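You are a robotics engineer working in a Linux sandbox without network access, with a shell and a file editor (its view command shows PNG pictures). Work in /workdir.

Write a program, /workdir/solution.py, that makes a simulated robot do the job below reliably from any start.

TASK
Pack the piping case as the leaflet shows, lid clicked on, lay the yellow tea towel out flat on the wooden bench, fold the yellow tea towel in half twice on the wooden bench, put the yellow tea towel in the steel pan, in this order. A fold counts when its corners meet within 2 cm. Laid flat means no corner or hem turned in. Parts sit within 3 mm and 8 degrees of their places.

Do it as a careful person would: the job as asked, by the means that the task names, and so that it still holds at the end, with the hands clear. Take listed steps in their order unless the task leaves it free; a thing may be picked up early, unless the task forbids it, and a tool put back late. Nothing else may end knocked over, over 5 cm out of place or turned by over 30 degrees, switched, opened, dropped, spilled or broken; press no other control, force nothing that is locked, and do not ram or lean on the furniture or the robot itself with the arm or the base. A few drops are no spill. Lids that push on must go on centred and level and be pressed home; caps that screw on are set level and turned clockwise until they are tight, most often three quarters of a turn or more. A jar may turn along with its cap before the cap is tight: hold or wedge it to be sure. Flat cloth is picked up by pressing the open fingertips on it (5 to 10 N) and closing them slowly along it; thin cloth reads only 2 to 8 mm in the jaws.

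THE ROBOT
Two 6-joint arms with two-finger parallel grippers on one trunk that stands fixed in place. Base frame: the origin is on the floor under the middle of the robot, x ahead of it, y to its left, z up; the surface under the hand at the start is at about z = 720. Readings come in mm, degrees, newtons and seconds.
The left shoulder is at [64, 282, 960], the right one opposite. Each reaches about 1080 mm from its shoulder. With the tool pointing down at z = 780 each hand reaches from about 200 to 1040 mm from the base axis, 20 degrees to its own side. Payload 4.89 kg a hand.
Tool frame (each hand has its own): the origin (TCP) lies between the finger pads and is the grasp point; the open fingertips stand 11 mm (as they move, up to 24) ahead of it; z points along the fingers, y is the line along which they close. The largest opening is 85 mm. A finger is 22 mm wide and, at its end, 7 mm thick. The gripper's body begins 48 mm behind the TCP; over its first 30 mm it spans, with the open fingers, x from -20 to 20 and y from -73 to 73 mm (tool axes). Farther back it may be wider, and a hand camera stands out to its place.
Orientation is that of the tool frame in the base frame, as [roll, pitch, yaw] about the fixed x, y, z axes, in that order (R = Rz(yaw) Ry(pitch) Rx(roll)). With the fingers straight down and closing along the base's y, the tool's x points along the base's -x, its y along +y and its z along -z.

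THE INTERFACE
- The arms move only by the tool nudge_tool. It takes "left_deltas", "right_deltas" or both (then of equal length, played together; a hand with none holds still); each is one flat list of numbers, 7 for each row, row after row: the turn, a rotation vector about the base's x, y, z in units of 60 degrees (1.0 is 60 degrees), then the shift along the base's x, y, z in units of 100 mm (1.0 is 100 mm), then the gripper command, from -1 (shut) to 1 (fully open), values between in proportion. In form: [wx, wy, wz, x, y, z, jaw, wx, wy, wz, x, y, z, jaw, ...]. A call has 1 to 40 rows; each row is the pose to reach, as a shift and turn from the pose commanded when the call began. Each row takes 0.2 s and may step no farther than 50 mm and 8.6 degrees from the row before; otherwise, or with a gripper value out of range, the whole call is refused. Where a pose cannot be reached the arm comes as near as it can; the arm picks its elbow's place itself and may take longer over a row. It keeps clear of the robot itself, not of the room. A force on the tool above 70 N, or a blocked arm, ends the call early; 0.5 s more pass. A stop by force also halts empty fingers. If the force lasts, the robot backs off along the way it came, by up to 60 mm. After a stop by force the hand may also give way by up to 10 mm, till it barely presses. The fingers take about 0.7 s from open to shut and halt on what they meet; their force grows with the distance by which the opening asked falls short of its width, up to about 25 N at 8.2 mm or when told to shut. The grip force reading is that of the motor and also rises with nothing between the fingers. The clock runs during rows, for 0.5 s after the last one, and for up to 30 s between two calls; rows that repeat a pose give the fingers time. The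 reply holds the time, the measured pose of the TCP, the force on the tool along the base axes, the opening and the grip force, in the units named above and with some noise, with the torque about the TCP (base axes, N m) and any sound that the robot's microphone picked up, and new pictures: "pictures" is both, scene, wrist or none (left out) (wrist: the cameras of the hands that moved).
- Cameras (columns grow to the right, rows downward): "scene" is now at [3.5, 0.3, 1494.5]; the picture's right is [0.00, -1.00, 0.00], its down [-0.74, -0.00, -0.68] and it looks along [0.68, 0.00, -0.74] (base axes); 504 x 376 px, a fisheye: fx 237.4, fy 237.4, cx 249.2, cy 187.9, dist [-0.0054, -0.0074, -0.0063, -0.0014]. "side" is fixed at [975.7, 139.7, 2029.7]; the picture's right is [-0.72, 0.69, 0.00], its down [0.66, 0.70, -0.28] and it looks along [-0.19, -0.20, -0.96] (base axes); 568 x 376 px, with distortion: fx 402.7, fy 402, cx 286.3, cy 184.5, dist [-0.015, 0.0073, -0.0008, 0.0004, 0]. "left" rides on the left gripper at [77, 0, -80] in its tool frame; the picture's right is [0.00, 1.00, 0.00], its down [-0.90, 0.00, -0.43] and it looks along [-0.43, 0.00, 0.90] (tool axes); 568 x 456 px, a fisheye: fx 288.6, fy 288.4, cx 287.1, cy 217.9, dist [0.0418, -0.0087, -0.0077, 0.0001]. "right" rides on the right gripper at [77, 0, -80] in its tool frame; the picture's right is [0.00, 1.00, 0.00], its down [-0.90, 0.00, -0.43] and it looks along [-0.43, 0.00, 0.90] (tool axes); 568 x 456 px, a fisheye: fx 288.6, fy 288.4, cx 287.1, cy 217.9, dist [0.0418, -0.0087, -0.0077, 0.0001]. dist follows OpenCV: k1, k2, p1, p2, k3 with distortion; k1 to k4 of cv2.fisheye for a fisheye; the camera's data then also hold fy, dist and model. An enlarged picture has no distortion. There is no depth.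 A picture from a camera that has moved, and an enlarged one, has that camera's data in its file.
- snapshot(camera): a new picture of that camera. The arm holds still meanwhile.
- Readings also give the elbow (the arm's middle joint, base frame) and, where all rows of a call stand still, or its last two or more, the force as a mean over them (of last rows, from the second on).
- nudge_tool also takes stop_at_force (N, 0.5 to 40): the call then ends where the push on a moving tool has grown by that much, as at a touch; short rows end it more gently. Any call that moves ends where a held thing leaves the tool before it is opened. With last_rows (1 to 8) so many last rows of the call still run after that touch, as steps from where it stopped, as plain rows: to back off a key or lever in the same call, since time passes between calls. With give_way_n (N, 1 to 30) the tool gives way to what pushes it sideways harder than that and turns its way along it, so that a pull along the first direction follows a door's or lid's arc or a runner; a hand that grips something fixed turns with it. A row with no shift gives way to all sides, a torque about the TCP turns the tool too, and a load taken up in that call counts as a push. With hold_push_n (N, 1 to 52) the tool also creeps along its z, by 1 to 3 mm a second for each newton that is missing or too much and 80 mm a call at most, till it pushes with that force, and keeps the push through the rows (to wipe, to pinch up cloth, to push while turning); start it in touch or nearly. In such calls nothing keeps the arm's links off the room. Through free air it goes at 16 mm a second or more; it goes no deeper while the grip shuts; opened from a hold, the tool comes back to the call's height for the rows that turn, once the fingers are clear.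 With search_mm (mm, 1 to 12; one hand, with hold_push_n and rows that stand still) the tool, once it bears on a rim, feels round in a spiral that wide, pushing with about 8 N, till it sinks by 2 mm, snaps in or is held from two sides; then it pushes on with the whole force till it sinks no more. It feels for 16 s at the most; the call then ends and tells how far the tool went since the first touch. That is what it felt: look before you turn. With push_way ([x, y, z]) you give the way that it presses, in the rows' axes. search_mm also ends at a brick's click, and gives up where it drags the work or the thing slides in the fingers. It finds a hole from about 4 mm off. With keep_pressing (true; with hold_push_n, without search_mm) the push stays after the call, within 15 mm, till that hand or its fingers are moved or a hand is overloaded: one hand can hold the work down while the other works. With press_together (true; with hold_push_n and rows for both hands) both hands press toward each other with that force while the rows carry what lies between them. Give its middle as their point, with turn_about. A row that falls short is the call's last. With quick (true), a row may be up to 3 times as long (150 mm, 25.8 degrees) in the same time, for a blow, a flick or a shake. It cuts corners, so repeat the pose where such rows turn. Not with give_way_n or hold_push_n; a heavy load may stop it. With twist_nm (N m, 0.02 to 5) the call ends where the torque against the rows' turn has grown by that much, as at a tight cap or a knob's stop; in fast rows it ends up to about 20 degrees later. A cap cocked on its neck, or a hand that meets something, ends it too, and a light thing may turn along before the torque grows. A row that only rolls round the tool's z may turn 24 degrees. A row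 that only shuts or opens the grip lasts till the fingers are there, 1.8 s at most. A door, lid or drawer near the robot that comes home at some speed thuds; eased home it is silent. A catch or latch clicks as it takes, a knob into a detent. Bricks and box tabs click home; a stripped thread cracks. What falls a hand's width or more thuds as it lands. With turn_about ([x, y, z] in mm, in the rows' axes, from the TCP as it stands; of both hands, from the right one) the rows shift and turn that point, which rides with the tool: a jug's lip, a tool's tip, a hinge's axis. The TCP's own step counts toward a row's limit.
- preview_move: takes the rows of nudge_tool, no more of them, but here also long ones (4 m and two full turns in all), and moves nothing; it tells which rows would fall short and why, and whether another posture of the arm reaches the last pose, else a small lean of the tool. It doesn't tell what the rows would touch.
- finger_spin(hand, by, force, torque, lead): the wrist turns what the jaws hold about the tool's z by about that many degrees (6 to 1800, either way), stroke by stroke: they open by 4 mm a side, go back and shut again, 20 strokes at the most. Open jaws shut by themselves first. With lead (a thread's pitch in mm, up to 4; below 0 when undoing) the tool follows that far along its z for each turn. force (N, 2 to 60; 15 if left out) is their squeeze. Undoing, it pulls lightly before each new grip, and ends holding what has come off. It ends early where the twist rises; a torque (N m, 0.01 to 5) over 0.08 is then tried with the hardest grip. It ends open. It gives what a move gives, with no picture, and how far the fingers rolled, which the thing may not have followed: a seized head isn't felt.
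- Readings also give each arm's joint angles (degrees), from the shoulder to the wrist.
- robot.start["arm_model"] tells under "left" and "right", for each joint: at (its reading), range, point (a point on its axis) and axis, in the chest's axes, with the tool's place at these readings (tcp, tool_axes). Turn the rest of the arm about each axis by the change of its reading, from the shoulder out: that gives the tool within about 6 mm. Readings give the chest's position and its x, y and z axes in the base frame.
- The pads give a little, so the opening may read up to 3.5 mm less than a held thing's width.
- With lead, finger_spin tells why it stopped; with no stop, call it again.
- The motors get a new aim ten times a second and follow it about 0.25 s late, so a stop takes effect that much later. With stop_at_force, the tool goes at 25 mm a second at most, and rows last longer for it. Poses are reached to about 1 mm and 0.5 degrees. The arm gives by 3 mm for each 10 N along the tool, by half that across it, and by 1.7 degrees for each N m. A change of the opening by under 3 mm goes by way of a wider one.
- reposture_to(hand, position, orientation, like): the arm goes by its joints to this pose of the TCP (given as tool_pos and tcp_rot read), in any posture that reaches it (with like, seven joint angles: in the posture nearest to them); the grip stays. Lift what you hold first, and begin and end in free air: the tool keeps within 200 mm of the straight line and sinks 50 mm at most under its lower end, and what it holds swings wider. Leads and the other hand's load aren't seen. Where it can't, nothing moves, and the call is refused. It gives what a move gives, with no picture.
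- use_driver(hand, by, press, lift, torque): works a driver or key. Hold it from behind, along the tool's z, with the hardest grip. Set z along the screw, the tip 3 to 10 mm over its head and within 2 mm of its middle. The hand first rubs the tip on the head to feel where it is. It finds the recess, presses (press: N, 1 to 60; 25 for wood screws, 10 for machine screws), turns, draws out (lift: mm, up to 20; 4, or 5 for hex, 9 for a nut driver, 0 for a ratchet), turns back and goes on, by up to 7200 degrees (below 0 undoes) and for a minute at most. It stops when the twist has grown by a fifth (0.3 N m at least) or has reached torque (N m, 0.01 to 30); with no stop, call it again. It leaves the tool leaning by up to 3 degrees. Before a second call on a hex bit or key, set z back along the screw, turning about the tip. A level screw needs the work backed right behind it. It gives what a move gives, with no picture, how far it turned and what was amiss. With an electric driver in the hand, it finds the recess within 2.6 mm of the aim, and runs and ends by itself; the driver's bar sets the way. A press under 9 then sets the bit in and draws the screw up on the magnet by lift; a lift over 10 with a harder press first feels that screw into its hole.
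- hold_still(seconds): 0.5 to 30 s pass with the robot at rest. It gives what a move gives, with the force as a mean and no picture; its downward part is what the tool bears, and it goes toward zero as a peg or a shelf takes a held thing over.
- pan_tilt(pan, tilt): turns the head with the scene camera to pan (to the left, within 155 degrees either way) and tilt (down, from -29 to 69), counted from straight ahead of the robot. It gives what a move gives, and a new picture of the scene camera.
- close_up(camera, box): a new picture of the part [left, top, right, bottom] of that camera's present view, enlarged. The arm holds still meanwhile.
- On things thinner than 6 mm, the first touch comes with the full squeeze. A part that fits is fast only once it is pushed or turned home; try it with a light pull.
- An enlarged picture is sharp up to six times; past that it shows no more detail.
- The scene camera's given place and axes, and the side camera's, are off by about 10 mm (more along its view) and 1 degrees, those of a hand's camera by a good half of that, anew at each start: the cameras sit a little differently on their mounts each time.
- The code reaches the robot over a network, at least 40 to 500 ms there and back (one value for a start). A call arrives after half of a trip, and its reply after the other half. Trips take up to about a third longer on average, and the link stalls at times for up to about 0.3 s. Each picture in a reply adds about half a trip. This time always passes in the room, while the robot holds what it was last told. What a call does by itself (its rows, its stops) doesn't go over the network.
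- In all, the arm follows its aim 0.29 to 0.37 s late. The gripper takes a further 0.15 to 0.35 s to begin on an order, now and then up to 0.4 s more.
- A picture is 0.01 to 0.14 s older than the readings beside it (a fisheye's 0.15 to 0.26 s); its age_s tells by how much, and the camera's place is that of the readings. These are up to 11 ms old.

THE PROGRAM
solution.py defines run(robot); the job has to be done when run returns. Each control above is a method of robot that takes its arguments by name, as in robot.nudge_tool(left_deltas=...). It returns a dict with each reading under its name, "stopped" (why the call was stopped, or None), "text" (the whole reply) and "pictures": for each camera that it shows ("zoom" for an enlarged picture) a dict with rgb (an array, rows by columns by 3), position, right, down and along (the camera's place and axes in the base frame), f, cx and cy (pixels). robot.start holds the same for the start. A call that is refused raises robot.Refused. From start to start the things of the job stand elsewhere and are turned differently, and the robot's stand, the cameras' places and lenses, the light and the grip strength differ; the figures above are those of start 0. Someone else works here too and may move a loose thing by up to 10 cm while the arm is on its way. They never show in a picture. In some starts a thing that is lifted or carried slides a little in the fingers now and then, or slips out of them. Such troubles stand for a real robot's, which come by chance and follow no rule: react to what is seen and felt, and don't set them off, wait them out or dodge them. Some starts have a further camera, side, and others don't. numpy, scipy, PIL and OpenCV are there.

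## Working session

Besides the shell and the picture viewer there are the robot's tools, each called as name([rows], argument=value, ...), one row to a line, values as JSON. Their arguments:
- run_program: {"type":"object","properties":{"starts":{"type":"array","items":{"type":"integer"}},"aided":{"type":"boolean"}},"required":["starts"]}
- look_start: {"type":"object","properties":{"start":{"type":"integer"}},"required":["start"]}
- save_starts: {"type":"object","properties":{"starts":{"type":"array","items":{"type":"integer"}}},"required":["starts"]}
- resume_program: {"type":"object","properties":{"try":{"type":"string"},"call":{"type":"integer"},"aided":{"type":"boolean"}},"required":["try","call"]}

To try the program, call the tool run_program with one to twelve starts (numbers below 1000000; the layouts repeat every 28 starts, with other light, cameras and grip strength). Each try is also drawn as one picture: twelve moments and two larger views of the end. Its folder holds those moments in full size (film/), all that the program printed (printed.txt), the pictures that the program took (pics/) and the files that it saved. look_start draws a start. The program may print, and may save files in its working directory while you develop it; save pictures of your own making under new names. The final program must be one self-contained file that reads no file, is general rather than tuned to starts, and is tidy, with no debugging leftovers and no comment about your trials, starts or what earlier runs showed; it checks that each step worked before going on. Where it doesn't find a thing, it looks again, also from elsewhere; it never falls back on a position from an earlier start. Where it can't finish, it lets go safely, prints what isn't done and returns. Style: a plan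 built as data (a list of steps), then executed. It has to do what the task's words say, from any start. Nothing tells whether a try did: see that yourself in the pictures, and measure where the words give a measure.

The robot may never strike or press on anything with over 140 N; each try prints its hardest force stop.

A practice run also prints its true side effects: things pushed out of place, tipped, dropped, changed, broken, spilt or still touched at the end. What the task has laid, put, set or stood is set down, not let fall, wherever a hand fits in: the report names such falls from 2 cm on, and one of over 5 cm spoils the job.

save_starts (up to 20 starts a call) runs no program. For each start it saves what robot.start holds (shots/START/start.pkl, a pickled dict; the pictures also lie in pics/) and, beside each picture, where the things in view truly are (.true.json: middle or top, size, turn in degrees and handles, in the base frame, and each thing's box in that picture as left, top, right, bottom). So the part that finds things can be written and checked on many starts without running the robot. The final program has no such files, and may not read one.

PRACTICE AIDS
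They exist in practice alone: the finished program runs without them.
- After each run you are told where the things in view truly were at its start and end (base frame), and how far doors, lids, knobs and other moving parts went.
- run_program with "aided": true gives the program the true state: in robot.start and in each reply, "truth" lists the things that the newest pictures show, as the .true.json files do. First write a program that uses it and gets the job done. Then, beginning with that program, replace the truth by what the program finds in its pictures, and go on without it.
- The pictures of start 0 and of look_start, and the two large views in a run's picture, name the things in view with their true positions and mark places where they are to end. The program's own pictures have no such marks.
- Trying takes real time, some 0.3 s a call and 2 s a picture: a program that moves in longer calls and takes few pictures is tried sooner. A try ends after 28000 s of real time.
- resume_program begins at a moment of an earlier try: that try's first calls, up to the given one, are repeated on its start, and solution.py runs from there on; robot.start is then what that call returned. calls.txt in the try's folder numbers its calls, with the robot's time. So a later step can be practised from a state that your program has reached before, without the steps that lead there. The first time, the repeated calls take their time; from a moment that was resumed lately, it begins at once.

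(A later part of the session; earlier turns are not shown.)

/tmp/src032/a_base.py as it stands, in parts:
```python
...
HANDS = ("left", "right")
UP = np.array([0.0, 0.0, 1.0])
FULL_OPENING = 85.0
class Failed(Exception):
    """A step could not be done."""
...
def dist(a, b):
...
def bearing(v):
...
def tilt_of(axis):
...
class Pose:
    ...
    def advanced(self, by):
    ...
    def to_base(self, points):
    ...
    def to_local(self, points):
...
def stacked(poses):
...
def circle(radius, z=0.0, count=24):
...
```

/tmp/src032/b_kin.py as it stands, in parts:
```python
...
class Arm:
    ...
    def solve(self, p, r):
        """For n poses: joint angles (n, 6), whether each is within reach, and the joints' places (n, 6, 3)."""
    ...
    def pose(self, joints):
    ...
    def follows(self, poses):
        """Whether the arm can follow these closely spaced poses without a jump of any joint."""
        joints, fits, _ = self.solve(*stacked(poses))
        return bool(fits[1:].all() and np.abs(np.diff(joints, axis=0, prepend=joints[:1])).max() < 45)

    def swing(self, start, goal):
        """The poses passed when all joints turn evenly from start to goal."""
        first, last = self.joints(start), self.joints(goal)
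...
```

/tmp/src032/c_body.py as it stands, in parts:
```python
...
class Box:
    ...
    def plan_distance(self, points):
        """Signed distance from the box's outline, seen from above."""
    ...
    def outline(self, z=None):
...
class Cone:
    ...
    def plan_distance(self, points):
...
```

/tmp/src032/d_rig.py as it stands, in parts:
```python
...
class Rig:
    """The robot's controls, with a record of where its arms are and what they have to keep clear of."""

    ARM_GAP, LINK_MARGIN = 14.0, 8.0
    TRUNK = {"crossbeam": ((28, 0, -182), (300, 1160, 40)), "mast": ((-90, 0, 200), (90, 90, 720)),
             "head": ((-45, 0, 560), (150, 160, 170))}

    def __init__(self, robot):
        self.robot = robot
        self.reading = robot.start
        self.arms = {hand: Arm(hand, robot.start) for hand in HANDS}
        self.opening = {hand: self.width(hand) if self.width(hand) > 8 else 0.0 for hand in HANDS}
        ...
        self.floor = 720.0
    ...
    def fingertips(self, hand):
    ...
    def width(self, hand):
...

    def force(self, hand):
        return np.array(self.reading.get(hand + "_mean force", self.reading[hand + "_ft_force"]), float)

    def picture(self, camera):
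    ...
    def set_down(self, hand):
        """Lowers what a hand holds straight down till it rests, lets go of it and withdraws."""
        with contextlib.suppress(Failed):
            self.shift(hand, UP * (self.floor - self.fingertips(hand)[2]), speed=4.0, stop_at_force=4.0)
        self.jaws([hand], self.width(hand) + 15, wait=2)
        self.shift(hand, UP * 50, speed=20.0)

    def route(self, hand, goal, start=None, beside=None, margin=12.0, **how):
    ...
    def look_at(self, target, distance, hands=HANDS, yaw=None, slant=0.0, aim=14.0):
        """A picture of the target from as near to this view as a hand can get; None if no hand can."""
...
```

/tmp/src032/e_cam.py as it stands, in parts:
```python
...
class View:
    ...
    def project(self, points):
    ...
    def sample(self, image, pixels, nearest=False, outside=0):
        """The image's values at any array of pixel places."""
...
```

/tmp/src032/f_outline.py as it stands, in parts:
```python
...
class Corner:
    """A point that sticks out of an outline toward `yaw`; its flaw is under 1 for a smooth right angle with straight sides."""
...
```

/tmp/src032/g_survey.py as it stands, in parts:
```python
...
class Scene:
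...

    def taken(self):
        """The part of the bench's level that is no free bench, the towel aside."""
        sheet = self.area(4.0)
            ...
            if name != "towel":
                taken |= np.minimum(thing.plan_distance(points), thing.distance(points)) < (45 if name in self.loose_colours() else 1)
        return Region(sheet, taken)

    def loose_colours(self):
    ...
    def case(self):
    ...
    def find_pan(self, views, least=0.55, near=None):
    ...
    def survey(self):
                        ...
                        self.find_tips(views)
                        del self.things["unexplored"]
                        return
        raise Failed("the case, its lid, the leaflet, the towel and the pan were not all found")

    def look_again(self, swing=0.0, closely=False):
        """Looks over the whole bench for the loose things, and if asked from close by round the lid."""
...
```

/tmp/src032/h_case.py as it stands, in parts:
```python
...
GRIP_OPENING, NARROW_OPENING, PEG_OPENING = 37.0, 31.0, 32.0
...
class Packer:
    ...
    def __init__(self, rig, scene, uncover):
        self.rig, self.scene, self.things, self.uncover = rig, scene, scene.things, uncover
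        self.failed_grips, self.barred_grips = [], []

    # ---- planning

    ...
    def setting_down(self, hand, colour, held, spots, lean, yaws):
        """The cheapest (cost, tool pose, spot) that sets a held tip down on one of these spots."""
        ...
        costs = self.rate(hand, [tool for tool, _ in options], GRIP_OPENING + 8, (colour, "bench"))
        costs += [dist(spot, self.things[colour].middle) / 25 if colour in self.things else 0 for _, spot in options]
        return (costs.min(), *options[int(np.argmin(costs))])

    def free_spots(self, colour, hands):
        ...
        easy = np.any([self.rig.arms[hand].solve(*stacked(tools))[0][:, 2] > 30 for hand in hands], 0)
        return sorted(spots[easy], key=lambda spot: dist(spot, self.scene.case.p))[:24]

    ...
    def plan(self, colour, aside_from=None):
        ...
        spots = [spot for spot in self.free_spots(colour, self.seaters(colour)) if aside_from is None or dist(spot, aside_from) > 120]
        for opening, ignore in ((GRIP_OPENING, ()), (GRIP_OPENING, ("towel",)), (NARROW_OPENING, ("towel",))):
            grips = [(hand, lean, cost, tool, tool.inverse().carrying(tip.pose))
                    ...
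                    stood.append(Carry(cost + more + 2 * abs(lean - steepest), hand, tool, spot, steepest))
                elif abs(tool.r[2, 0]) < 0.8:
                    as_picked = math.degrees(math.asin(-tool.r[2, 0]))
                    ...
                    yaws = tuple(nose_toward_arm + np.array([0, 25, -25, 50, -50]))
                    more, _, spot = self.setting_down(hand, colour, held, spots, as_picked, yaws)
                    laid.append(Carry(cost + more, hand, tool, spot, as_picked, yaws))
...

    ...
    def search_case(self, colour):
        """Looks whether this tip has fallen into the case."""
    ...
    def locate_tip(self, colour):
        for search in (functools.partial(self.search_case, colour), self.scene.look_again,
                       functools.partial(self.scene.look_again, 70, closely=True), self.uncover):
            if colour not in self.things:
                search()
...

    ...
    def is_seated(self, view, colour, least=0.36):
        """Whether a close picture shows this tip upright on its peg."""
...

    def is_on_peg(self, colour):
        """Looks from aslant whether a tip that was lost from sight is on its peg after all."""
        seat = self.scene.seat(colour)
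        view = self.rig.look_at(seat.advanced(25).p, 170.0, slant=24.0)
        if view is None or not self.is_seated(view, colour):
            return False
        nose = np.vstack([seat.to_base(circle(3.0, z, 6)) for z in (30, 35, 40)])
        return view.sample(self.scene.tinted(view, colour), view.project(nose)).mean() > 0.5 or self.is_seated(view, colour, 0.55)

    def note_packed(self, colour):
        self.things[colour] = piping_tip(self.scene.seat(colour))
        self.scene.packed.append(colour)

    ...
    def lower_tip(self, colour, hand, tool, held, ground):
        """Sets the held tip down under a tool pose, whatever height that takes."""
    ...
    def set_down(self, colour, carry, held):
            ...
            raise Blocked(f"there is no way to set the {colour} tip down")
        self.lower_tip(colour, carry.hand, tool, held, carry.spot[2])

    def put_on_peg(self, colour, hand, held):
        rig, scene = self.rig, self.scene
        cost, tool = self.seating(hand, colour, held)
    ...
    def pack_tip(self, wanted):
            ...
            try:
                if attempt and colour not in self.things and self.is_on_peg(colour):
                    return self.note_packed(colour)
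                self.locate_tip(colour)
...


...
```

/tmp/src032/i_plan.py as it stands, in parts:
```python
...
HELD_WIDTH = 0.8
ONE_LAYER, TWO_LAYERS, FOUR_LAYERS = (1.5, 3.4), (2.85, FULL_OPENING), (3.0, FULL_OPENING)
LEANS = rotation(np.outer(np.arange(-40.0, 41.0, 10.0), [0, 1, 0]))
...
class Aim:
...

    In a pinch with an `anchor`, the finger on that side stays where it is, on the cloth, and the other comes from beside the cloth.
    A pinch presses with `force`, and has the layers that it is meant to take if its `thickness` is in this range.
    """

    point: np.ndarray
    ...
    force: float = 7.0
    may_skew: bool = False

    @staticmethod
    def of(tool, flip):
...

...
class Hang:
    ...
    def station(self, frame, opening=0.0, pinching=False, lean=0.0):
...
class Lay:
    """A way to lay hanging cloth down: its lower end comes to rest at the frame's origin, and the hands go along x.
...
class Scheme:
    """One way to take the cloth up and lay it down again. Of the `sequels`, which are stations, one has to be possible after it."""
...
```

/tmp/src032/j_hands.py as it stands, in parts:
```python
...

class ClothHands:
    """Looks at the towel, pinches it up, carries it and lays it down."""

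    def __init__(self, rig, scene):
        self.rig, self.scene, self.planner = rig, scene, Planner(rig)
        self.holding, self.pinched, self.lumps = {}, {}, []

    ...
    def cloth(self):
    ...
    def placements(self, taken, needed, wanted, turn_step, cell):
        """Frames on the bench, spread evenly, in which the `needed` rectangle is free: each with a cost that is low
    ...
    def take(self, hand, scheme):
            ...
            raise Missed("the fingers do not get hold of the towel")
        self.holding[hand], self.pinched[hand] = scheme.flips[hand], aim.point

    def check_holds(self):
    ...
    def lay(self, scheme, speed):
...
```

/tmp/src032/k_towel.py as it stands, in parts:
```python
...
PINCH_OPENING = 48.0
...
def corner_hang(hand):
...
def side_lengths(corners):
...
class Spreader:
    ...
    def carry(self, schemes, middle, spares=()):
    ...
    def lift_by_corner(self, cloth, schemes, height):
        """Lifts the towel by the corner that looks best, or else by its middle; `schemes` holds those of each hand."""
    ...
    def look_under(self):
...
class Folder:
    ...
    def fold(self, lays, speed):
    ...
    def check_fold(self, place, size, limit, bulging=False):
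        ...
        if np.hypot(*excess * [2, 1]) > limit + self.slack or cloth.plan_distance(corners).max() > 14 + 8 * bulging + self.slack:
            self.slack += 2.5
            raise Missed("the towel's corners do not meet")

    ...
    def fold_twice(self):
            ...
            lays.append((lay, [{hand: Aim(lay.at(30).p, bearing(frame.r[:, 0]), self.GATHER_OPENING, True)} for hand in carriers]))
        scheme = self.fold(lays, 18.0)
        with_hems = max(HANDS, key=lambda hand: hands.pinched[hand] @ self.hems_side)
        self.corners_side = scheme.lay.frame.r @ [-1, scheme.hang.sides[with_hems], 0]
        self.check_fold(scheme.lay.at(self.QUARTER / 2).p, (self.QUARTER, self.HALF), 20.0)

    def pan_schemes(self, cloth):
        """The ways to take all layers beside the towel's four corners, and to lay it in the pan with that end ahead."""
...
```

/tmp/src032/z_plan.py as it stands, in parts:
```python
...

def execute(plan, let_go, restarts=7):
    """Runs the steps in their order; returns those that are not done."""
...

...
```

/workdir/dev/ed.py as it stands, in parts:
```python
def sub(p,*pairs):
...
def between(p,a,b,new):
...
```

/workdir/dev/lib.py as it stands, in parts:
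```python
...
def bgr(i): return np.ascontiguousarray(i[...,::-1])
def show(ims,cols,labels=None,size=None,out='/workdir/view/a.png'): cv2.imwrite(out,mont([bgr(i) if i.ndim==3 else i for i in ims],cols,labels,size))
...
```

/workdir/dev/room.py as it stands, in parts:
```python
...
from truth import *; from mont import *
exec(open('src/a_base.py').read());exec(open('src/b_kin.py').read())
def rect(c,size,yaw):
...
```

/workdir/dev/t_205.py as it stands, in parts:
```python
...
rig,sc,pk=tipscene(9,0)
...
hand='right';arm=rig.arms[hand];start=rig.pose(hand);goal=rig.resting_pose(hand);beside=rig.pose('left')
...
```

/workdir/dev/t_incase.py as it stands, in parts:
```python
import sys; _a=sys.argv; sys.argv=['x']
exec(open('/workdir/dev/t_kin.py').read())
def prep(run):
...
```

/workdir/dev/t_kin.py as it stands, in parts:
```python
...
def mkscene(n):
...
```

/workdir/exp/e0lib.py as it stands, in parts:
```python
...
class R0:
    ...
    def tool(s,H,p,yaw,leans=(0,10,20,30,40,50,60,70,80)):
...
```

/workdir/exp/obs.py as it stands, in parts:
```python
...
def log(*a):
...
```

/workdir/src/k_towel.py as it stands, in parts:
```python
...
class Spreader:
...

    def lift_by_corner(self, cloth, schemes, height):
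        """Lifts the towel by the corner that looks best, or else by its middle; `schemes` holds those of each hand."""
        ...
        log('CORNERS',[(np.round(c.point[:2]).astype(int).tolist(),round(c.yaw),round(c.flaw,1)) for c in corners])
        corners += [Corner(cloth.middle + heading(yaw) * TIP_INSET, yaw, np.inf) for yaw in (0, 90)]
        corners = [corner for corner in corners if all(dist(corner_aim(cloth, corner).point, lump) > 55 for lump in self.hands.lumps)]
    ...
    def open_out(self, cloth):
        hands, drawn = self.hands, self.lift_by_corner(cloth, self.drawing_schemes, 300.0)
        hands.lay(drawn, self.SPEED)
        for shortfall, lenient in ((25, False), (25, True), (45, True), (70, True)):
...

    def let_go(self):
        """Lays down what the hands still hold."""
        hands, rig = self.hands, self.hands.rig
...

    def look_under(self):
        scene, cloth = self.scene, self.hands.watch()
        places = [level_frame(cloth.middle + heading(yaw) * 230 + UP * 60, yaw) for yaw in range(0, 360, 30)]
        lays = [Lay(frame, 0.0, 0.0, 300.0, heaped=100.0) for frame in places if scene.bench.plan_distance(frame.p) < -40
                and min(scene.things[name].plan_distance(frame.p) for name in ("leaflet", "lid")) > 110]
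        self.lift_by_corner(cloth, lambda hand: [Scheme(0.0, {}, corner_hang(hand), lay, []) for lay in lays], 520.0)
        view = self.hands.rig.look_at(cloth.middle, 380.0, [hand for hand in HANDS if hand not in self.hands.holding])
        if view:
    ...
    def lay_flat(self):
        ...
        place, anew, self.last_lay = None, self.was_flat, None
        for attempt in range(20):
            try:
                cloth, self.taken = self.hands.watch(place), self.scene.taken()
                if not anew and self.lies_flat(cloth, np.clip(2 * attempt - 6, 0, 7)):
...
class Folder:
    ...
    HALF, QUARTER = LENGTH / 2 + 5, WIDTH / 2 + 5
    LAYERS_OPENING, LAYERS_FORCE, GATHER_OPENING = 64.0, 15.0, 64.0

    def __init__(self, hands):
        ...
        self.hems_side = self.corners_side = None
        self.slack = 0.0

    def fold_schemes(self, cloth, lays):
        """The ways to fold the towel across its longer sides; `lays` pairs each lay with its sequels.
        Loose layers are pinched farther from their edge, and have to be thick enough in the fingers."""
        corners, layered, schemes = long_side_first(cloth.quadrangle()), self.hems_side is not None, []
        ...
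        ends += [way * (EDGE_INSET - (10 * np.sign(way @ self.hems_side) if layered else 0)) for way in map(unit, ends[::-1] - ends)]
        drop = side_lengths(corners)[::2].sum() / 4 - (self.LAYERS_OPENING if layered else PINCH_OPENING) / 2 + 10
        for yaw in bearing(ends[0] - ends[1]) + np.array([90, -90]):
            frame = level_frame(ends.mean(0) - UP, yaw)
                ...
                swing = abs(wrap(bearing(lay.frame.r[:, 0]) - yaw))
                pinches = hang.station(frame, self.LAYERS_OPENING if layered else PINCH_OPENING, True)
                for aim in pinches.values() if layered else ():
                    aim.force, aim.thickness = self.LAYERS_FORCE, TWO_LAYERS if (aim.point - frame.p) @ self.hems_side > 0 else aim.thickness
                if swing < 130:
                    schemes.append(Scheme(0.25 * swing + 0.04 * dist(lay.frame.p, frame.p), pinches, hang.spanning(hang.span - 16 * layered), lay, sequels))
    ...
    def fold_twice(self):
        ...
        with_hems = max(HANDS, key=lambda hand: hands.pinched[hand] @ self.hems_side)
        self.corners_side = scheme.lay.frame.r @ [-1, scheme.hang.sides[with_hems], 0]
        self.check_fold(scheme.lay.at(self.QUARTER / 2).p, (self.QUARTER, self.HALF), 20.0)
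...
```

View /workdir/view/a.png

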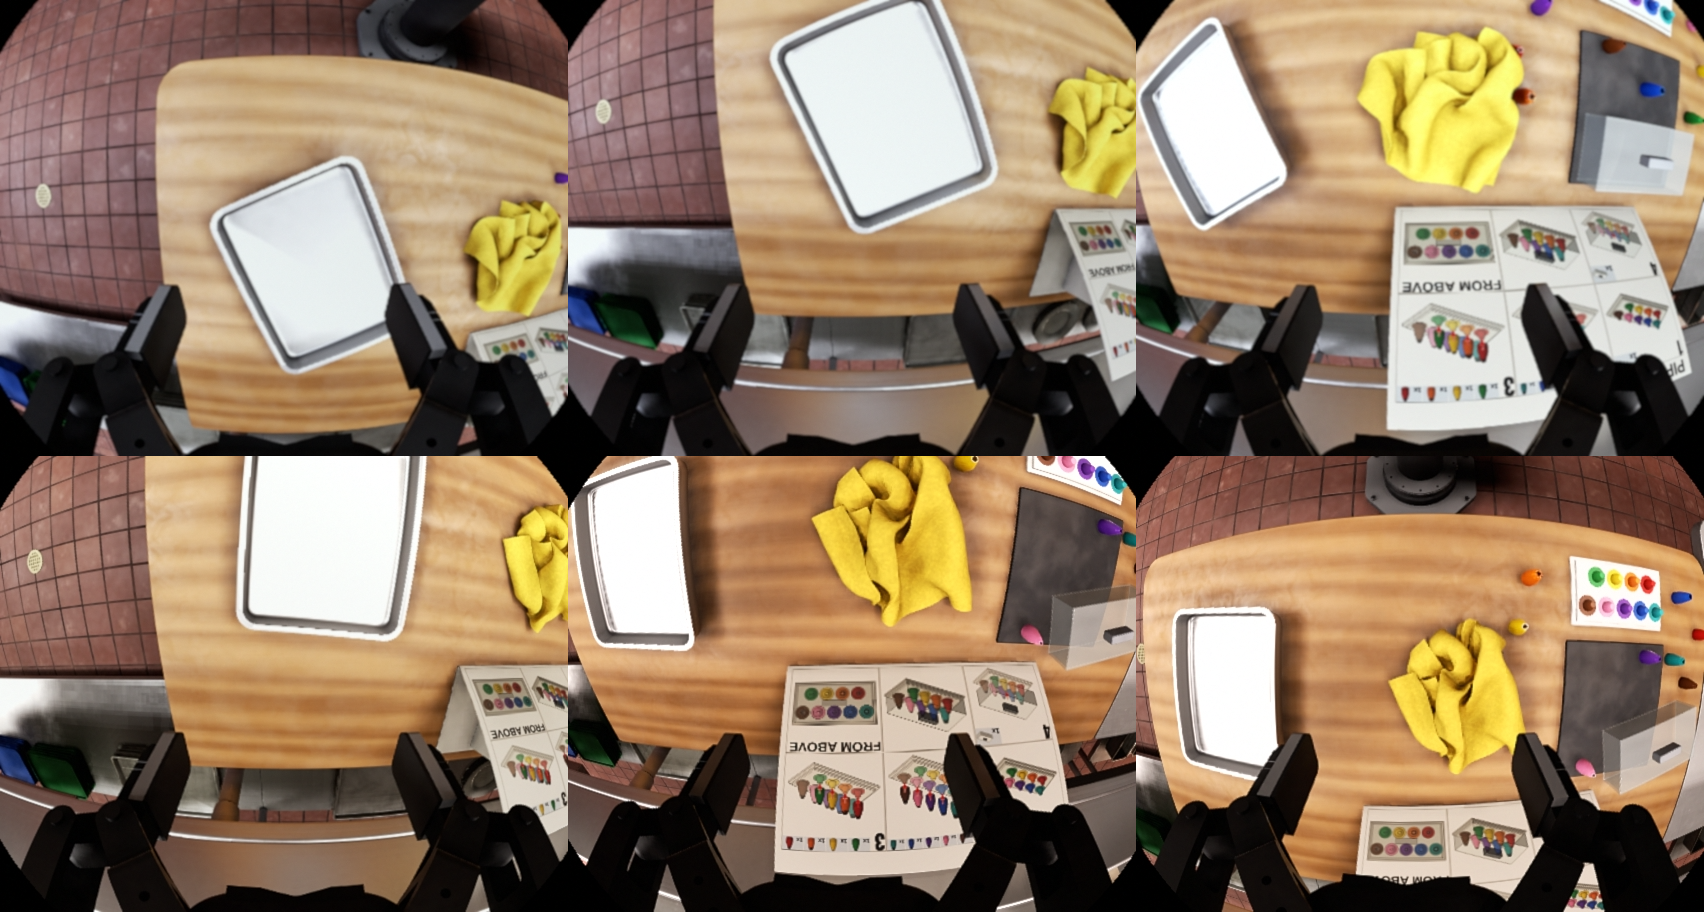

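```bash
cd /workdir; cat > /tmp/e1.py <<'E'
exec(open('/workdir/dev/ed.py').read())
sub('src/b_kin.py','''        """Whether the arm can follow these closely spaced poses without a jump of any joint."""
        joints, fits, _ = self.solve(*stacked(poses))
''','''        """Whether the arm can follow these closely spaced poses without a jump of any joint.
        A joint that begins a little inside its margin may stay there."""
        joints, fits, _ = self.solve(*stacked(poses))
        beyond = np.maximum(self.low - joints, joints - self.high).max(1)
        fits |= (beyond > 0) & (beyond < min(beyond[0] + 0.6, 2.5))
''')
sub('src/g_survey.py','''    def taken(self):
        """The part of the bench's level that is no free bench, the towel aside."""''','''    def taken(self, berth=45.0):
        """The part of the bench's level that is no free bench, the towel aside; loose tips are given a `berth`."""''',
'''(45 if name in self.loose_colours() else 1)''','''(berth if name in self.loose_colours() else 1)''',
'''        del self.things["unexplored"]
        self.find_pan(views)
''','''        del self.things["unexplored"]
        if not views:
            return
        self.find_pan(views)
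''')
between('src/h_case.py','    def is_on_peg(self, colour):','    def note_packed','''    def is_on_peg(self, colour):
        """Looks from two sides whether a tip that was lost from sight is on its peg after all."""
        seat = self.scene.seat(colour)
        nose = np.vstack([seat.to_base(circle(3.0, z, 6)) for z in (30, 35, 40)])
        for swing in (-45, 45):
            view = self.rig.look_at(seat.advanced(25).p, 170.0, yaw=bearing(seat.p) + swing, slant=24.0)
            tinted = view and view.sample(self.scene.tinted(view, colour), view.project(nose)).mean() > 0.5
            if not view or not self.is_seated(view, colour, 0.36 if tinted else 0.55):
                return False
        return True

''')
sub('src/h_case.py','''        for search in (functools.partial(self.search_case, colour), self.scene.look_again,
                       functools.partial(self.scene.look_again, 70, closely=True), self.uncover):
''','''        for search in (self.scene.look_again, functools.partial(self.scene.look_again, 70, closely=True), self.uncover):
''',
'''                if attempt and colour not in self.things and self.is_on_peg(colour):
''','''                self.rig.check_time()
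                if colour not in self.things:
                    self.search_case(colour)
                if attempt and colour not in self.things and self.is_on_peg(colour):
''',
'''        self.failed_grips, self.barred_grips = [], []

''','''        self.failed_grips, self.barred_grips, self.laid_at = [], [], []

''',
'''        self.failed_grips, self.barred_grips = [], []
        for attempt in range(10):''','''        self.failed_grips, self.barred_grips, self.laid_at = [], [], []
        for attempt in range(14):''',
'''key=lambda spot: dist(spot, self.scene.case.p))[:24]''','''key=lambda spot: dist(spot, self.scene.case.p))''',
'''        for opening, ignore in ((GRIP_OPENING, ()), (GRIP''','''        spots, new_spots = spots[:24], [spot for spot in spots if all(dist(spot, old) > 100 for old in self.laid_at)][:24]
        for opening, ignore in ((GRIP_OPENING, ()), (GRIP''',
'''                elif abs(tool.r[2, 0]) < 0.8:''','''                elif abs(tool.r[2, 0]) < 0.8 and new_spots:''',
'''self.setting_down(hand, colour, held, spots, as_picked, yaws)''','''self.setting_down(hand, colour, held, new_spots, as_picked, yaws)''',
'''        costs += [dist(spot, self.things[colour].middle) / 25 if colour in self.things else 0 for _, spot in options]
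''','''        costs += [dist(spot, self.things[colour].middle) / 25 if colour in self.things else 0 for _, spot in options]
        costs += 0.3 * np.maximum(120 - self.things["towel"].plan_distance(np.array([spot for _, spot in options])), 0)
''',
'''        self.lower_tip(colour, carry.hand, tool, held, carry.spot[2])
''','''        self.lower_tip(colour, carry.hand, tool, held, carry.spot[2])
        if tilt_of(self.things[colour].axis) > 30:
            self.laid_at.append(carry.spot)
''')
sub('src/d_rig.py','''    ARM_GAP, LINK_MARGIN = 14.0, 8.0
''','''    ARM_GAP, LINK_MARGIN = 14.0, 8.0
    TIME_LIMIT = 8500.0
''','''    def force(self, hand):
        return np.array(self.reading.get(hand + "_mean force", self.reading[hand + "_ft_force"]), float)
''','''    def check_time(self):
        if self.reading["time"] > self.TIME_LIMIT:
            raise Failed("it takes too long")
''')
between('src/k_towel.py','    def lift_by_corner(','        corners += [Corner(cloth.middle','''    def lift_by_corner(self, cloth, merit, schemes, height):
        """Lifts the towel by the corner of most merit, or else by its middle; `schemes` gives those of each hand."""
        corners = sorted(cloth.corners(), key=merit, reverse=True)
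        log('CORNERS',[(np.round(c.point[:2]).astype(int).tolist(),round(c.yaw),round(c.flaw,1)) for c in corners])
''')
sub('src/k_towel.py','''        hands, drawn = self.hands, self.lift_by_corner(cloth, self.drawing_schemes, 300.0)
''','''        hands = self.hands
        drawn = self.lift_by_corner(cloth, lambda corner: dist(corner.point, cloth.middle) - 5 * min(corner.flaw, 4),
                                    self.drawing_schemes, 300.0)
''','''        self.lift_by_corner(cloth, lambda hand: [Scheme(0.0, {}, corner_hang(hand), lay, []) for lay in lays], 520.0)
''','''        self.lift_by_corner(cloth, lambda corner: dist(corner.point, scene.things["lid"].pose.p),
                            lambda hand: [Scheme(0.0, {}, corner_hang(hand), lay, []) for lay in lays], 520.0)
''','''    def look_under(self):
''','''    def look_under(self):
        """The tips lie round the lid, so the corner farthest from it is the least likely to have one under it."""
''',
'''                with contextlib.suppress(Failed):
                    lays = [Lay(frame, cost, 0.0, 20.0, heaped=230.0)
                            for frame, cost in hands.placements(self.scene.taken(), (-70, 200, 150), (-110, 260, 240), 30, 110)]
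                    self.carry([Scheme(0.0, {}, corner_hang(hand), lay, []) for lay in lays], rig.fingertips(hand) + UP * 30)
''','''                with contextlib.suppress(Failed):
                    self.heap(hand)
''','''    def let_go(self):
''','''    def heap(self, hand):
        """Lets the towel down from one hand on the free bench, as far from the loose tips as there is room for."""
        for berth in (150.0, 110.0, 75.0, 45.0):
            places = self.hands.placements(self.scene.taken(berth), (-70, 200, 150), (-110, 260, 240), 30, 110)
            schemes = [Scheme(0.0, {}, corner_hang(hand), Lay(frame, cost, 0.0, 20.0, heaped=230.0), []) for frame, cost in places]
            with contextlib.suppress(Unreachable):
                return self.carry(schemes, self.hands.rig.fingertips(hand) + UP * 30)

    def let_go(self):
''','''        for attempt in range(20):
            try:
''','''        for attempt in range(24):
            self.hands.rig.check_time()
            try:
''',
'''    LAYERS_OPENING, LAYERS_FORCE, GATHER_OPENING = 64.0, 15.0, 64.0
''','''    GATHER_OPENING = 64.0
''','''        self.slack = 0.0
''','''        self.slack, self.firmness = 0.0, 0
''','''        Loose layers are pinched farther from their edge, and have to be thick enough in the fingers."""''',
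'''        Loose layers are pinched farther from their edge, wider and harder; more so if they have been too thin in the fingers."""''',
'''        drop = side_lengths(corners)[::2].sum() / 4 - (self.LAYERS_OPENING if layered else PINCH_OPENING) / 2 + 10
''','''        opening = 56.0 + 4 * self.firmness if layered else PINCH_OPENING
        drop = side_lengths(corners)[::2].sum() / 4 - opening / 2 + 10
''','''                pinches = hang.station(frame, self.LAYERS_OPENING if layered else PINCH_OPENING, True)
                for aim in pinches.values() if layered else ():
                    aim.force, aim.thickness = self.LAYERS_FORCE, TWO_LAYERS if (aim.point - frame.p) @ self.hems_side > 0 else aim.thickness
''','''                pinches = hang.station(frame, opening, True)
                for aim in pinches.values() if layered else ():
                    aim.force = 12.5 + 1.2 * self.firmness
''','''        self.corners_side = scheme.lay.frame.r @''','''        self.firmness = min(self.firmness + (hands.thickness[with_hems] < 3.6), 3)
        self.corners_side = scheme.lay.frame.r @''')
sub('src/i_plan.py','ONE_LAYER, TWO_LAYERS, FOUR_LAYERS = (1.5, 3.4), (2.85, FULL_OPENING), (3.0, FULL_OPENING)','ONE_LAYER, FOUR_LAYERS = (1.5, 3.4), (3.0, FULL_OPENING)')
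sub('src/j_hands.py','self.holding, self.pinched, self.lumps = {}, {}, []','self.holding, self.pinched, self.thickness, self.lumps = {}, {}, {}, []',
'''        self.holding[hand], self.pinched[hand] = scheme.flips[hand], aim.point
''','''        self.holding[hand], self.pinched[hand], self.thickness[hand] = scheme.flips[hand], aim.point, self.rig.width(hand)
''')
E
grep -n "\.force(" src/*.py; python /tmp/e1.py && python dev/t_205.py | head -6; cat > dev/foldstat.py <<'E'
import glob,re,sys,numpy as np
from scipy.spatial.distance import pdist
for f in sorted(glob.glob('/workdir/runs/0[23][0-9]_start*/log.txt')):
    if int(f.split('/')[-2][:3])<29: continue
    step=None; C=None; L=open(f).read().splitlines(); P=[]
    for k,l in enumerate(L):
        if l.startswith('====='): step=l[6:]; P=[]
        if 'PINCH' in l or 'GATHER' in l: P.append(l.split()[3] if 'PINCH' in l else l.split()[2])
        if l.startswith('TRUTH watch'): C=np.array(eval(re.search(r'corners (\[\[.*?\]\])',l).group(1)),float)
        if l.startswith('FOLD?') and C is not None:
            s,c=[np.array(x.split(),float) for x in re.findall(r'\[(.*?)\]',l)]
            kind=1 if step.endswith('half') else 2 if step.endswith('again') else 3
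            D=np.sort(pdist(C[:,:2])); gap=D[1] if kind==1 else D[-1]
            size=np.array((210,318) if kind==1 else (160.5,210)); e=s.reshape(2,2)-size[:,None]; e=np.maximum(e,-e-(kind==3)*np.array([[12],[30]])).max(1).clip(0)
            print(kind,f.split('/')[-2][:3]+f.split('start')[1][:-8].rjust(4),'gap',round(gap),'m',round(np.hypot(*e*[2,1]),1),'c',c.max(),s.astype(int).tolist(),'REJ' if any(x.startswith('FAILED') and 'meet' in x for x in L[k:k+3]) else 'ok',P)
E
python dev/foldstat.py | sort -k1,1n -k5,5n
```

```text
24 right
left [ 388.9  590.6 1129.6] [179.7, 0.0, -159.9] [-48.4, -20.1, 0.0, 108.3, 88.3, 90.3, -28.3] [-48. -20. 108.  88.  90. -28.] [ True]
right [345.8 516.2 918.7] [-179.9, -21.2, 72.7] [64.4, 68.7, 0.0, 22.1, 111.7, 86.9, 172.3] [ 64.  69.  22. 112.  87. 172.] [False]
[-167.  -92.   14.  -62.   18. -172.] [167. 109. 152. 269. 158. 172.]
gap [21.6] clear [52.2]
True 0.016862154006958008
1 032 196 gap 2 m 0.0 c 7.0 [210, 210, 318, 318] ok ['2.6', '2.4']
1 031 176 gap 3 m 4.5 c 5.6 [210, 212, 320, 320] ok ['2.4', '2.8']
1 032 196 gap 3 m 6.3 c 6.8 [207, 211, 320, 320] ok ['2.6', '2.6']
1 030 140 gap 4 m 7.8 c 9.6 [209, 213, 313, 318] ok ['2.4', '2.5']
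1 030 153 gap 4 m 8.1 c 8.9 [210, 214, 319, 319] ok ['2.6', '2.4']
1 030 165 gap 4 m 5.0 c 5.7 [208, 210, 317, 321] ok ['2.4', '2.5']
1 031 171 gap 4 m 0.0 c 5.8 [210, 210, 318, 318] ok ['2.5', '2.7']
1 031 194 gap 4 m 5.0 c 5.1 [211, 212, 319, 321] ok ['2.1', '2.3']
1 032 184 gap 4 m 7.8 c 8.9 [210, 213, 318, 323] ok ['2.4', '2.2']
1 032 204 gap 4 m 2.8 c 6.9 [210, 211, 318, 320] ok ['2.6', '2.6']
1 030 144 gap 5 m 2.2 c 5.5 [209, 210, 318, 319] ok ['2.4', '2.4']
1 030 144 gap 5 m 2.8 c 7.2 [210, 211, 316, 317] ok ['2.4', '2.4']
1 031 169 gap 5 m 4.5 c 5.9 [210, 211, 317, 322] ok ['2.6', '2.4']
1 032 169 gap 5 m 6.4 c 6.3 [210, 212, 317, 323] ok ['2.6', '2.5']
1 032 172 gap 5 m 8.5 c 9.7 [210, 213, 316, 324] ok ['2.4', '2.4']
1 032 199 gap 5 m 6.3 c 6.8 [207, 210, 316, 316] ok ['2.3', '2.2']
1 030 147 gap 6 m 6.3 c 4.8 [207, 213, 316, 319] ok ['2.5', '2.4']
1 031 172 gap 6 m 6.7 c 6.6 [210, 213, 318, 321] ok ['5.7', '2.3']
1 032 199 gap 6 m 11.2 c 6.6 [205, 211, 313, 318] ok ['2.5', '2.2']
1 031 169 gap 7 m 5.7 c 7.5 [210, 212, 317, 322] ok ['2.2', '2.5']
1 031 184 gap 13 m 6.3 c 5.4 [209, 211, 320, 324] ok ['2.2', '2.8']
1 030 139 gap 23 m 12.2 c 17.4 [209, 210, 314, 330] ok ['2.3', '2.5']
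1 030 154 gap 30 m 6.3 c 5.5 [207, 210, 317, 320] ok ['2.4', '2.4']
1 030 154 gap 32 m 27.8 c 8.2 [198, 211, 304, 319] ok ['2.4', '3.3']
1 032 173 gap 43 m 24.1 c 25.6 [203, 219, 319, 334] REJ ['2.3', '2.5']
1 030 153 gap 46 m 41.8 c 33.3 [206, 224, 319, 349] ok ['2.5', '2.4']
2 031 194 gap 5 m 13.0 c 6.7 [163, 167, 210, 210] ok ['6.3', '4.8']
2 031 176 gap 7 m 9.8 c 5.4 [164, 165, 208, 214] ok ['6.6', '5.4']
2 032 199 gap 8 m 7.6 c 7.5 [164, 164, 207, 210] ok ['5.0']
2 030 140 gap 10 m 11.2 c 9.7 [166, 166, 211, 212] ok ['4.1', '5.3']
2 030 147 gap 10 m 7.1 c 6.3 [162, 164, 209, 210] ok ['6.2', '4.1']
2 030 165 gap 10 m 13.2 c 8.3 [162, 167, 208, 209] ok ['5.2', '4.5']
2 032 184 gap 10 m 16.6 c 10.6 [163, 168, 209, 217] ok ['4.5']
2 031 171 gap 13 m 13.9 c 6.7 [162, 167, 210, 215] ok ['2.6', '5.2', '5.9']
2 030 154 gap 16 m 26.0 c 9.7 [162, 173, 203, 213] ok ['3.1', '5.8']
2 030 153 gap 17 m 14.8 c 10.8 [162, 167, 209, 217] ok ['3.9', '6.0']
2 031 169 gap 23 m 19.2 c 8.2 [163, 168, 198, 221] REJ ['2.2', '1.8', '1.9', '3.1', '1.5', '2.6']
2 032 199 gap 23 m 10.6 c 10.4 [163, 164, 207, 218] ok ['6.0']
2 032 196 gap 29 m 23.7 c 21.2 [166, 166, 210, 231] REJ ['5.2']
2 032 204 gap 30 m 26.2 c 15.0 [170, 170, 207, 228] REJ ['5.4']
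2 030 154 gap 50 m 51.1 c 27.9 [152, 184, 208, 230] ok ['2.1', '3.7', '2.5']
2 031 172 gap 52 m 9.5 c 6.8 [161, 165, 207, 212] ok ['3.5', '5.9']
2 032 196 gap 54 m 15.6 c 11.2 [162, 166, 199, 219] ok ['2.8']
2 030 139 gap 56 m 24.2 c 9.7 [160, 170, 195, 215] ok ['2.2', '3.9', '2.0']
2 032 169 gap 156 m 104.2 c 61.6 [197, 207, 220, 257] REJ ['4.7']
2 031 184 gap 229 m 123.4 c 52.2 [204, 212, 252, 278] REJ ['2.1', '2.5', '2.5', '2.7', '2.3']
2 030 153 gap 321 m 184.9 c 71.1 [211, 222, 244, 348] ok ['3.3', '2.4']
3 031 171 gap 7 m 9.0 c 10.9 [158, 165, 206, 210] ok ['11.6']
3 031 194 gap 8 m 10.8 c 9.1 [162, 165, 193, 216] ok ['14.0']
3 032 184 gap 9 m 5.0 c 10.4 [162, 163, 203, 210] ok ['13.3']
3 031 176 gap 10 m 5.0 c 8.1 [159, 163, 198, 210] ok ['9.1']
3 030 154 gap 15 m 9.2 c 15.8 [162, 165, 185, 212] ok ['11.3', '10.7']
3 030 154 gap 18 m 5.0 c 7.4 [161, 163, 202, 209] ok ['11.3']
3 030 165 gap 20 m 21.4 c 11.4 [163, 171, 187, 214] ok ['10.3', '7.6', '8.0']
3 030 140 gap 21 m 7.0 c 13.9 [162, 164, 209, 210] ok ['15.7']
3 030 153 gap 24 m 7.1 c 13.0 [161, 163, 179, 215] ok ['14.0', '14.3', '9.9']
3 030 165 gap 27 m 8.1 c 9.2 [164, 164, 202, 214] ok ['10.3', '7.6']
3 030 153 gap 28 m 15.6 c 14.0 [164, 166, 185, 221] ok ['14.0']
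3 030 165 gap 28 m 11.4 c 11.1 [165, 166, 186, 213] ok ['10.3']
3 030 153 gap 30 m 12.0 c 10.9 [161, 165, 187, 218] ok ['14.0', '14.3']
3 030 140 gap 41 m 8.1 c 8.5 [158, 164, 210, 214] ok ['15.7', '3.4']
3 030 140 gap 41 m 9.5 c 8.7 [158, 165, 209, 213] ok ['15.7', '3.4']
3 030 140 gap 41 m 9.8 c 8.9 [157, 165, 210, 214] ok ['15.7', '3.4']
3 030 139 gap 108 m 49.0 c 39.5 [174, 185, 190, 200] ok ['6.2']
3 032 199 gap 156 m 62.4 c 24.6 [122, 181, 235, 243] REJ ['19.7']
3 030 147 gap 201 m 105.7 c 28.3 [99, 183, 244, 247] ok ['6.5']
```

```bash
cd /workdir; cat > /tmp/e2.py <<'E'
exec(open('/workdir/dev/ed.py').read())
sub('src/j_hands.py','self.holding, self.pinched, self.thickness, self.lumps = {}, {}, {}, []','self.holding, self.pinched, self.lumps = {}, {}, []',
'''        self.holding[hand], self.pinched[hand], self.thickness[hand] = scheme.flips[hand], aim.point, self.rig.width(hand)
''','''        self.holding[hand], self.pinched[hand] = scheme.flips[hand], aim.point
        if aim.both_layers and self.rig.width(hand) < TWO_LAYERS:
            raise TooThin("the fingers have got only the upper layer")
''','''class ClothHands:
''','''class TooThin(Missed):
    """A pinch has left a layer of cloth behind."""


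class ClothHands:
''')
sub('src/i_plan.py','ONE_LAYER, FOUR_LAYERS = (1.5, 3.4), (3.0, FULL_OPENING)','ONE_LAYER, FOUR_LAYERS = (1.5, 3.4), (3.0, FULL_OPENING)\nTWO_LAYERS = 3.65',
'''    may_skew: bool = False
''','''    may_skew: bool = False
    both_layers: bool = False
''','''if its `thickness` is in this range.
''','''if its `thickness` is in this range.
    One that needs `both_layers` is not repeated if it gets only one, for it has shifted them by then.
''')
sub('src/k_towel.py','''                    aim.force = 12.5 + 1.2 * self.firmness
''','''                    aim.force, aim.both_layers = 12.5 + 1.2 * self.firmness, (aim.point - frame.p) @ self.hems_side > 0
''','''        scheme = self.fold(lays, 18.0)
''','''        try:
            scheme = self.fold(lays, 18.0)
        except TooThin:
            self.firmness = min(self.firmness + 1, 3)
            raise
''','''        self.firmness = min(self.firmness + (hands.thickness[with_hems] < 3.6), 3)
''','','self.slack += 2.5','self.slack += 1.5','(self.QUARTER, self.HALF), 20.0)','(self.QUARTER, self.HALF), 18.0)')
sub('src/z_plan.py','restarts=7','restarts=12')
E
python /tmp/e2.py; sed -n 80,140p dev/t_kin.py; time python dev/t_kin.py 22 -v 2>&1 | cut -c1-200 | tail -30; ls shots/22/pics
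```

```text
    H.lay=lay; t0=time.time(); res='OK'
    try:
        for f in (sp.lay_flat,fo.fold_once,fo.fold_twice,fo.put_in_pan): log('==',f.__name__); rb.layers={'fold_twice':1,'put_in_pan':2}.get(f.__name__,0); f()
    except Failed as e: res=repr(e)+' in '+f.__name__
    except Exception:
        import traceback; res=traceback.format_exc()[-500:]
    return f'{n} {res} cpu{time.time()-t0:.0f} move{rb.time:.0f} gap{rb.mingap:.0f} clear{rb.minclear:.0f} costs {[l.split()[1] for l in OUT if l.startswith("SCHEME")]} {[l for l in OUT if l.startswith(("TROUBLE","!!"))][:2]}'
for n in [int(a) for a in sys.argv[1:] if a.isdigit()]:
    OUT.clear(); print(trial(n),flush=True); open(f'/tmp/kin{n}.txt','w').write('\n'.join(OUT))
!! gap 8 0 2 ['lay_flat', 'let_go', 'release', 'rise', 'move']
  plan 144 8 4 [118, 135, 110, 105, 113] 0
SCHEME 105 {} [118. 280.] 90  20.0 0 {'l': [48, 48, 48, 24, 24, 24, 12, 0, 0, 0, 0, 0]}
PEEK 
FLAT? [339. 134. 331. 183.] needs [ 79. 185.  87. 136.] blunt 37 wavy 37 area 0.397 room -54 1.0
HEMS [([391, -310], -90, 0.2), ([482, 42], 43, 0.4), ([299, 42], 138, 0.5)]
CORNERS [([391, -310], -90, 0.2), ([482, 42], 43, 0.4), ([299, 42], 138, 0.5)]
  plan 22 22 21 [] 0
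  plan 22 22 21 [] 1
  plan 22 22 21 [] 1
  plan 22 22 7 [289, 289, 282, 283] 1
SCHEME 282 {'right': ([391, -110, 721], 0)} [142. 112.] -90  130.0 0 {'r': [20, 12, 0, 0, 0, 0, 0, 0, 0, 0, 0, 0, 0, 0]}
  PINCH right 0 2.4 25.0 0 7.0
PEEK 
ENDS [([-2, 0], 0.3)]
  plan 452 39 8 [541, 553, 543] 1
SCHEME 541 {'left': ([415, -513, 721], 90)} [102.  40.] 15  45.0 441 {'r': [0, 0, 0, 12, 24, 24, 24, 12, 12, 12, 12, 12], 'l': [30, 36, 36, 36, 48, 48, 48, 24, 12, 0, 0, 0]}
  PINCH left 0 2.4 25.0 0 7.0
!! gap 8 18 19 ['carry', 'lift', 'stretch', 'stretch', 'move']
  span 470 expected 441
PEEK taut
  plan 453 38 36 [] 5
  plan 453 40 38 [] 5
TROUBLE Blocked('there is no way to lay the towel down')
!! gap 8 0 4 ['trial', 'lay_flat', 'let_go', 'release', 'jaws']
!! gap 8 0 2 ['lay_flat', 'let_go', 'release', 'rise', 'move']
  plan 144 8 4 [118, 135, 110, 105, 113] 0
SCHEME 105 {} [118. 280.] 90  20.0 0 {'l': [48, 48, 48, 24, 24, 24, 12, 0, 0, 0, 0, 0]}
PEEK 
22 Failed('the towel does not lie flat') in lay_flat cpu434 move1770 gap8 clear10 costs ['69', '541', '105', '282', '541', '105', '282', '541', '105', '282', '541', '105', '282', '541', '105', '282', 
000_left.json
000_left.png
000_left.true.json
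000_right.json
000_right.png
000_right.true.json
000_scene.json
000_scene.png
000_scene.true.json
000_side.json
000_side.png
000_side.true.json
real	7m14.370s
user	6m57.967s
sys	0m14.315s
```

```bash
cd /workdir; head -14 /tmp/kin22.txt | cut -c1-200; cat > /tmp/t2.py <<'E'
import sys
sys.argv=['x']
exec(open('/workdir/dev/t_kin.py').read())
import matplotlib
E
cat > /tmp/t2.py <<'E'
import sys
sys.argv=['x']
exec(open('/workdir/dev/t_kin.py').read())
rb,rig,sc,T=mkscene(22)
im=np.full((900,1100,3),255,np.uint8)
def px(p): p=np.atleast_2d(p); return np.int32(np.c_[550-p[:,1]*.55,800-p[:,0]*.55])
for k,b in [('bench',sc.bench)]+list(sc.things.items()):
    if isinstance(b,Box) and k not in('fl','fr','behind'):
        cv2.polylines(im,[px(b.outline())],True,(0,0,0),1); cv2.putText(im,k,tuple(map(int,px(b.pose.p)[0])),0,.4,(200,0,0))
for h in HANDS:
    cv2.circle(im,tuple(map(int,px(rig.arms[h].base)[0])),6,(0,0,255),-1); cv2.circle(im,tuple(map(int,px(rig.arms[h].base)[0])),int(.55*860),(0,160,255),1)
print(sc.bench.pose.p,sc.bench.yaw,{k:(np.round(sc.bench.pose.to_local(b.pose.p)[:2]+[347,0]),round(b.yaw-sc.bench.yaw)) for k,b in sc.things.items() if k in('pan','case','board')},[np.round(sc.bench.pose.to_local(rig.arms[h].base)[:2]+[347,0]) for h in HANDS])
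show([im,bgr(cv2.imread('/workdir/shots/22/pics/000_side.png'))],2,size=(800,655))
E
python /tmp/t2.py
```

```text
== lay_flat
FLAT? [170. 196. 195. 169.] needs [248. 123. 223. 150.] blunt 29 wavy 29 area 0.247 room 54 1.0
HEMS [([662, -546], 37, 0.3)]
CORNERS [([662, -546], 37, 0.3)]
  plan 22 20 6 [75, 76, 69, 69, 76] 1
SCHEME 69 {'right': ([633, -568, 721], 37)} [142. 112.] -90  130.0 0 {'r': [0, 0, 0, 0, 0, 0, 0, 0, 0, 0, 0, 0, 0, 0, 0]}
  PINCH right 0 2.4 25.0 0 7.0
PEEK 
ENDS [([-2, 0], 0.3)]
  plan 452 39 8 [541, 553, 543] 1
SCHEME 541 {'left': ([415, -513, 721], 90)} [102.  40.] 15  45.0 441 {'r': [0, 0, 0, 12, 24, 24, 24, 12, 12, 12, 12, 12], 'l': [30, 36, 36, 36, 48, 48, 48, 24, 12, 0, 0, 0]}
  PINCH left 0 2.4 25.0 0 7.0
!! gap 8 18 19 ['carry', 'lift', 'stretch', 'stretch', 'move']
  span 470 expected 441
[ 621.  -590.   719.5] 0.0 {'case': (array([114., 335.]), -90), 'pan': (array([ 175., -332.]), -78), 'board': (array([314., 335.]), 0)} [array([-214., 1010.]), array([-214.,  170.])]
```

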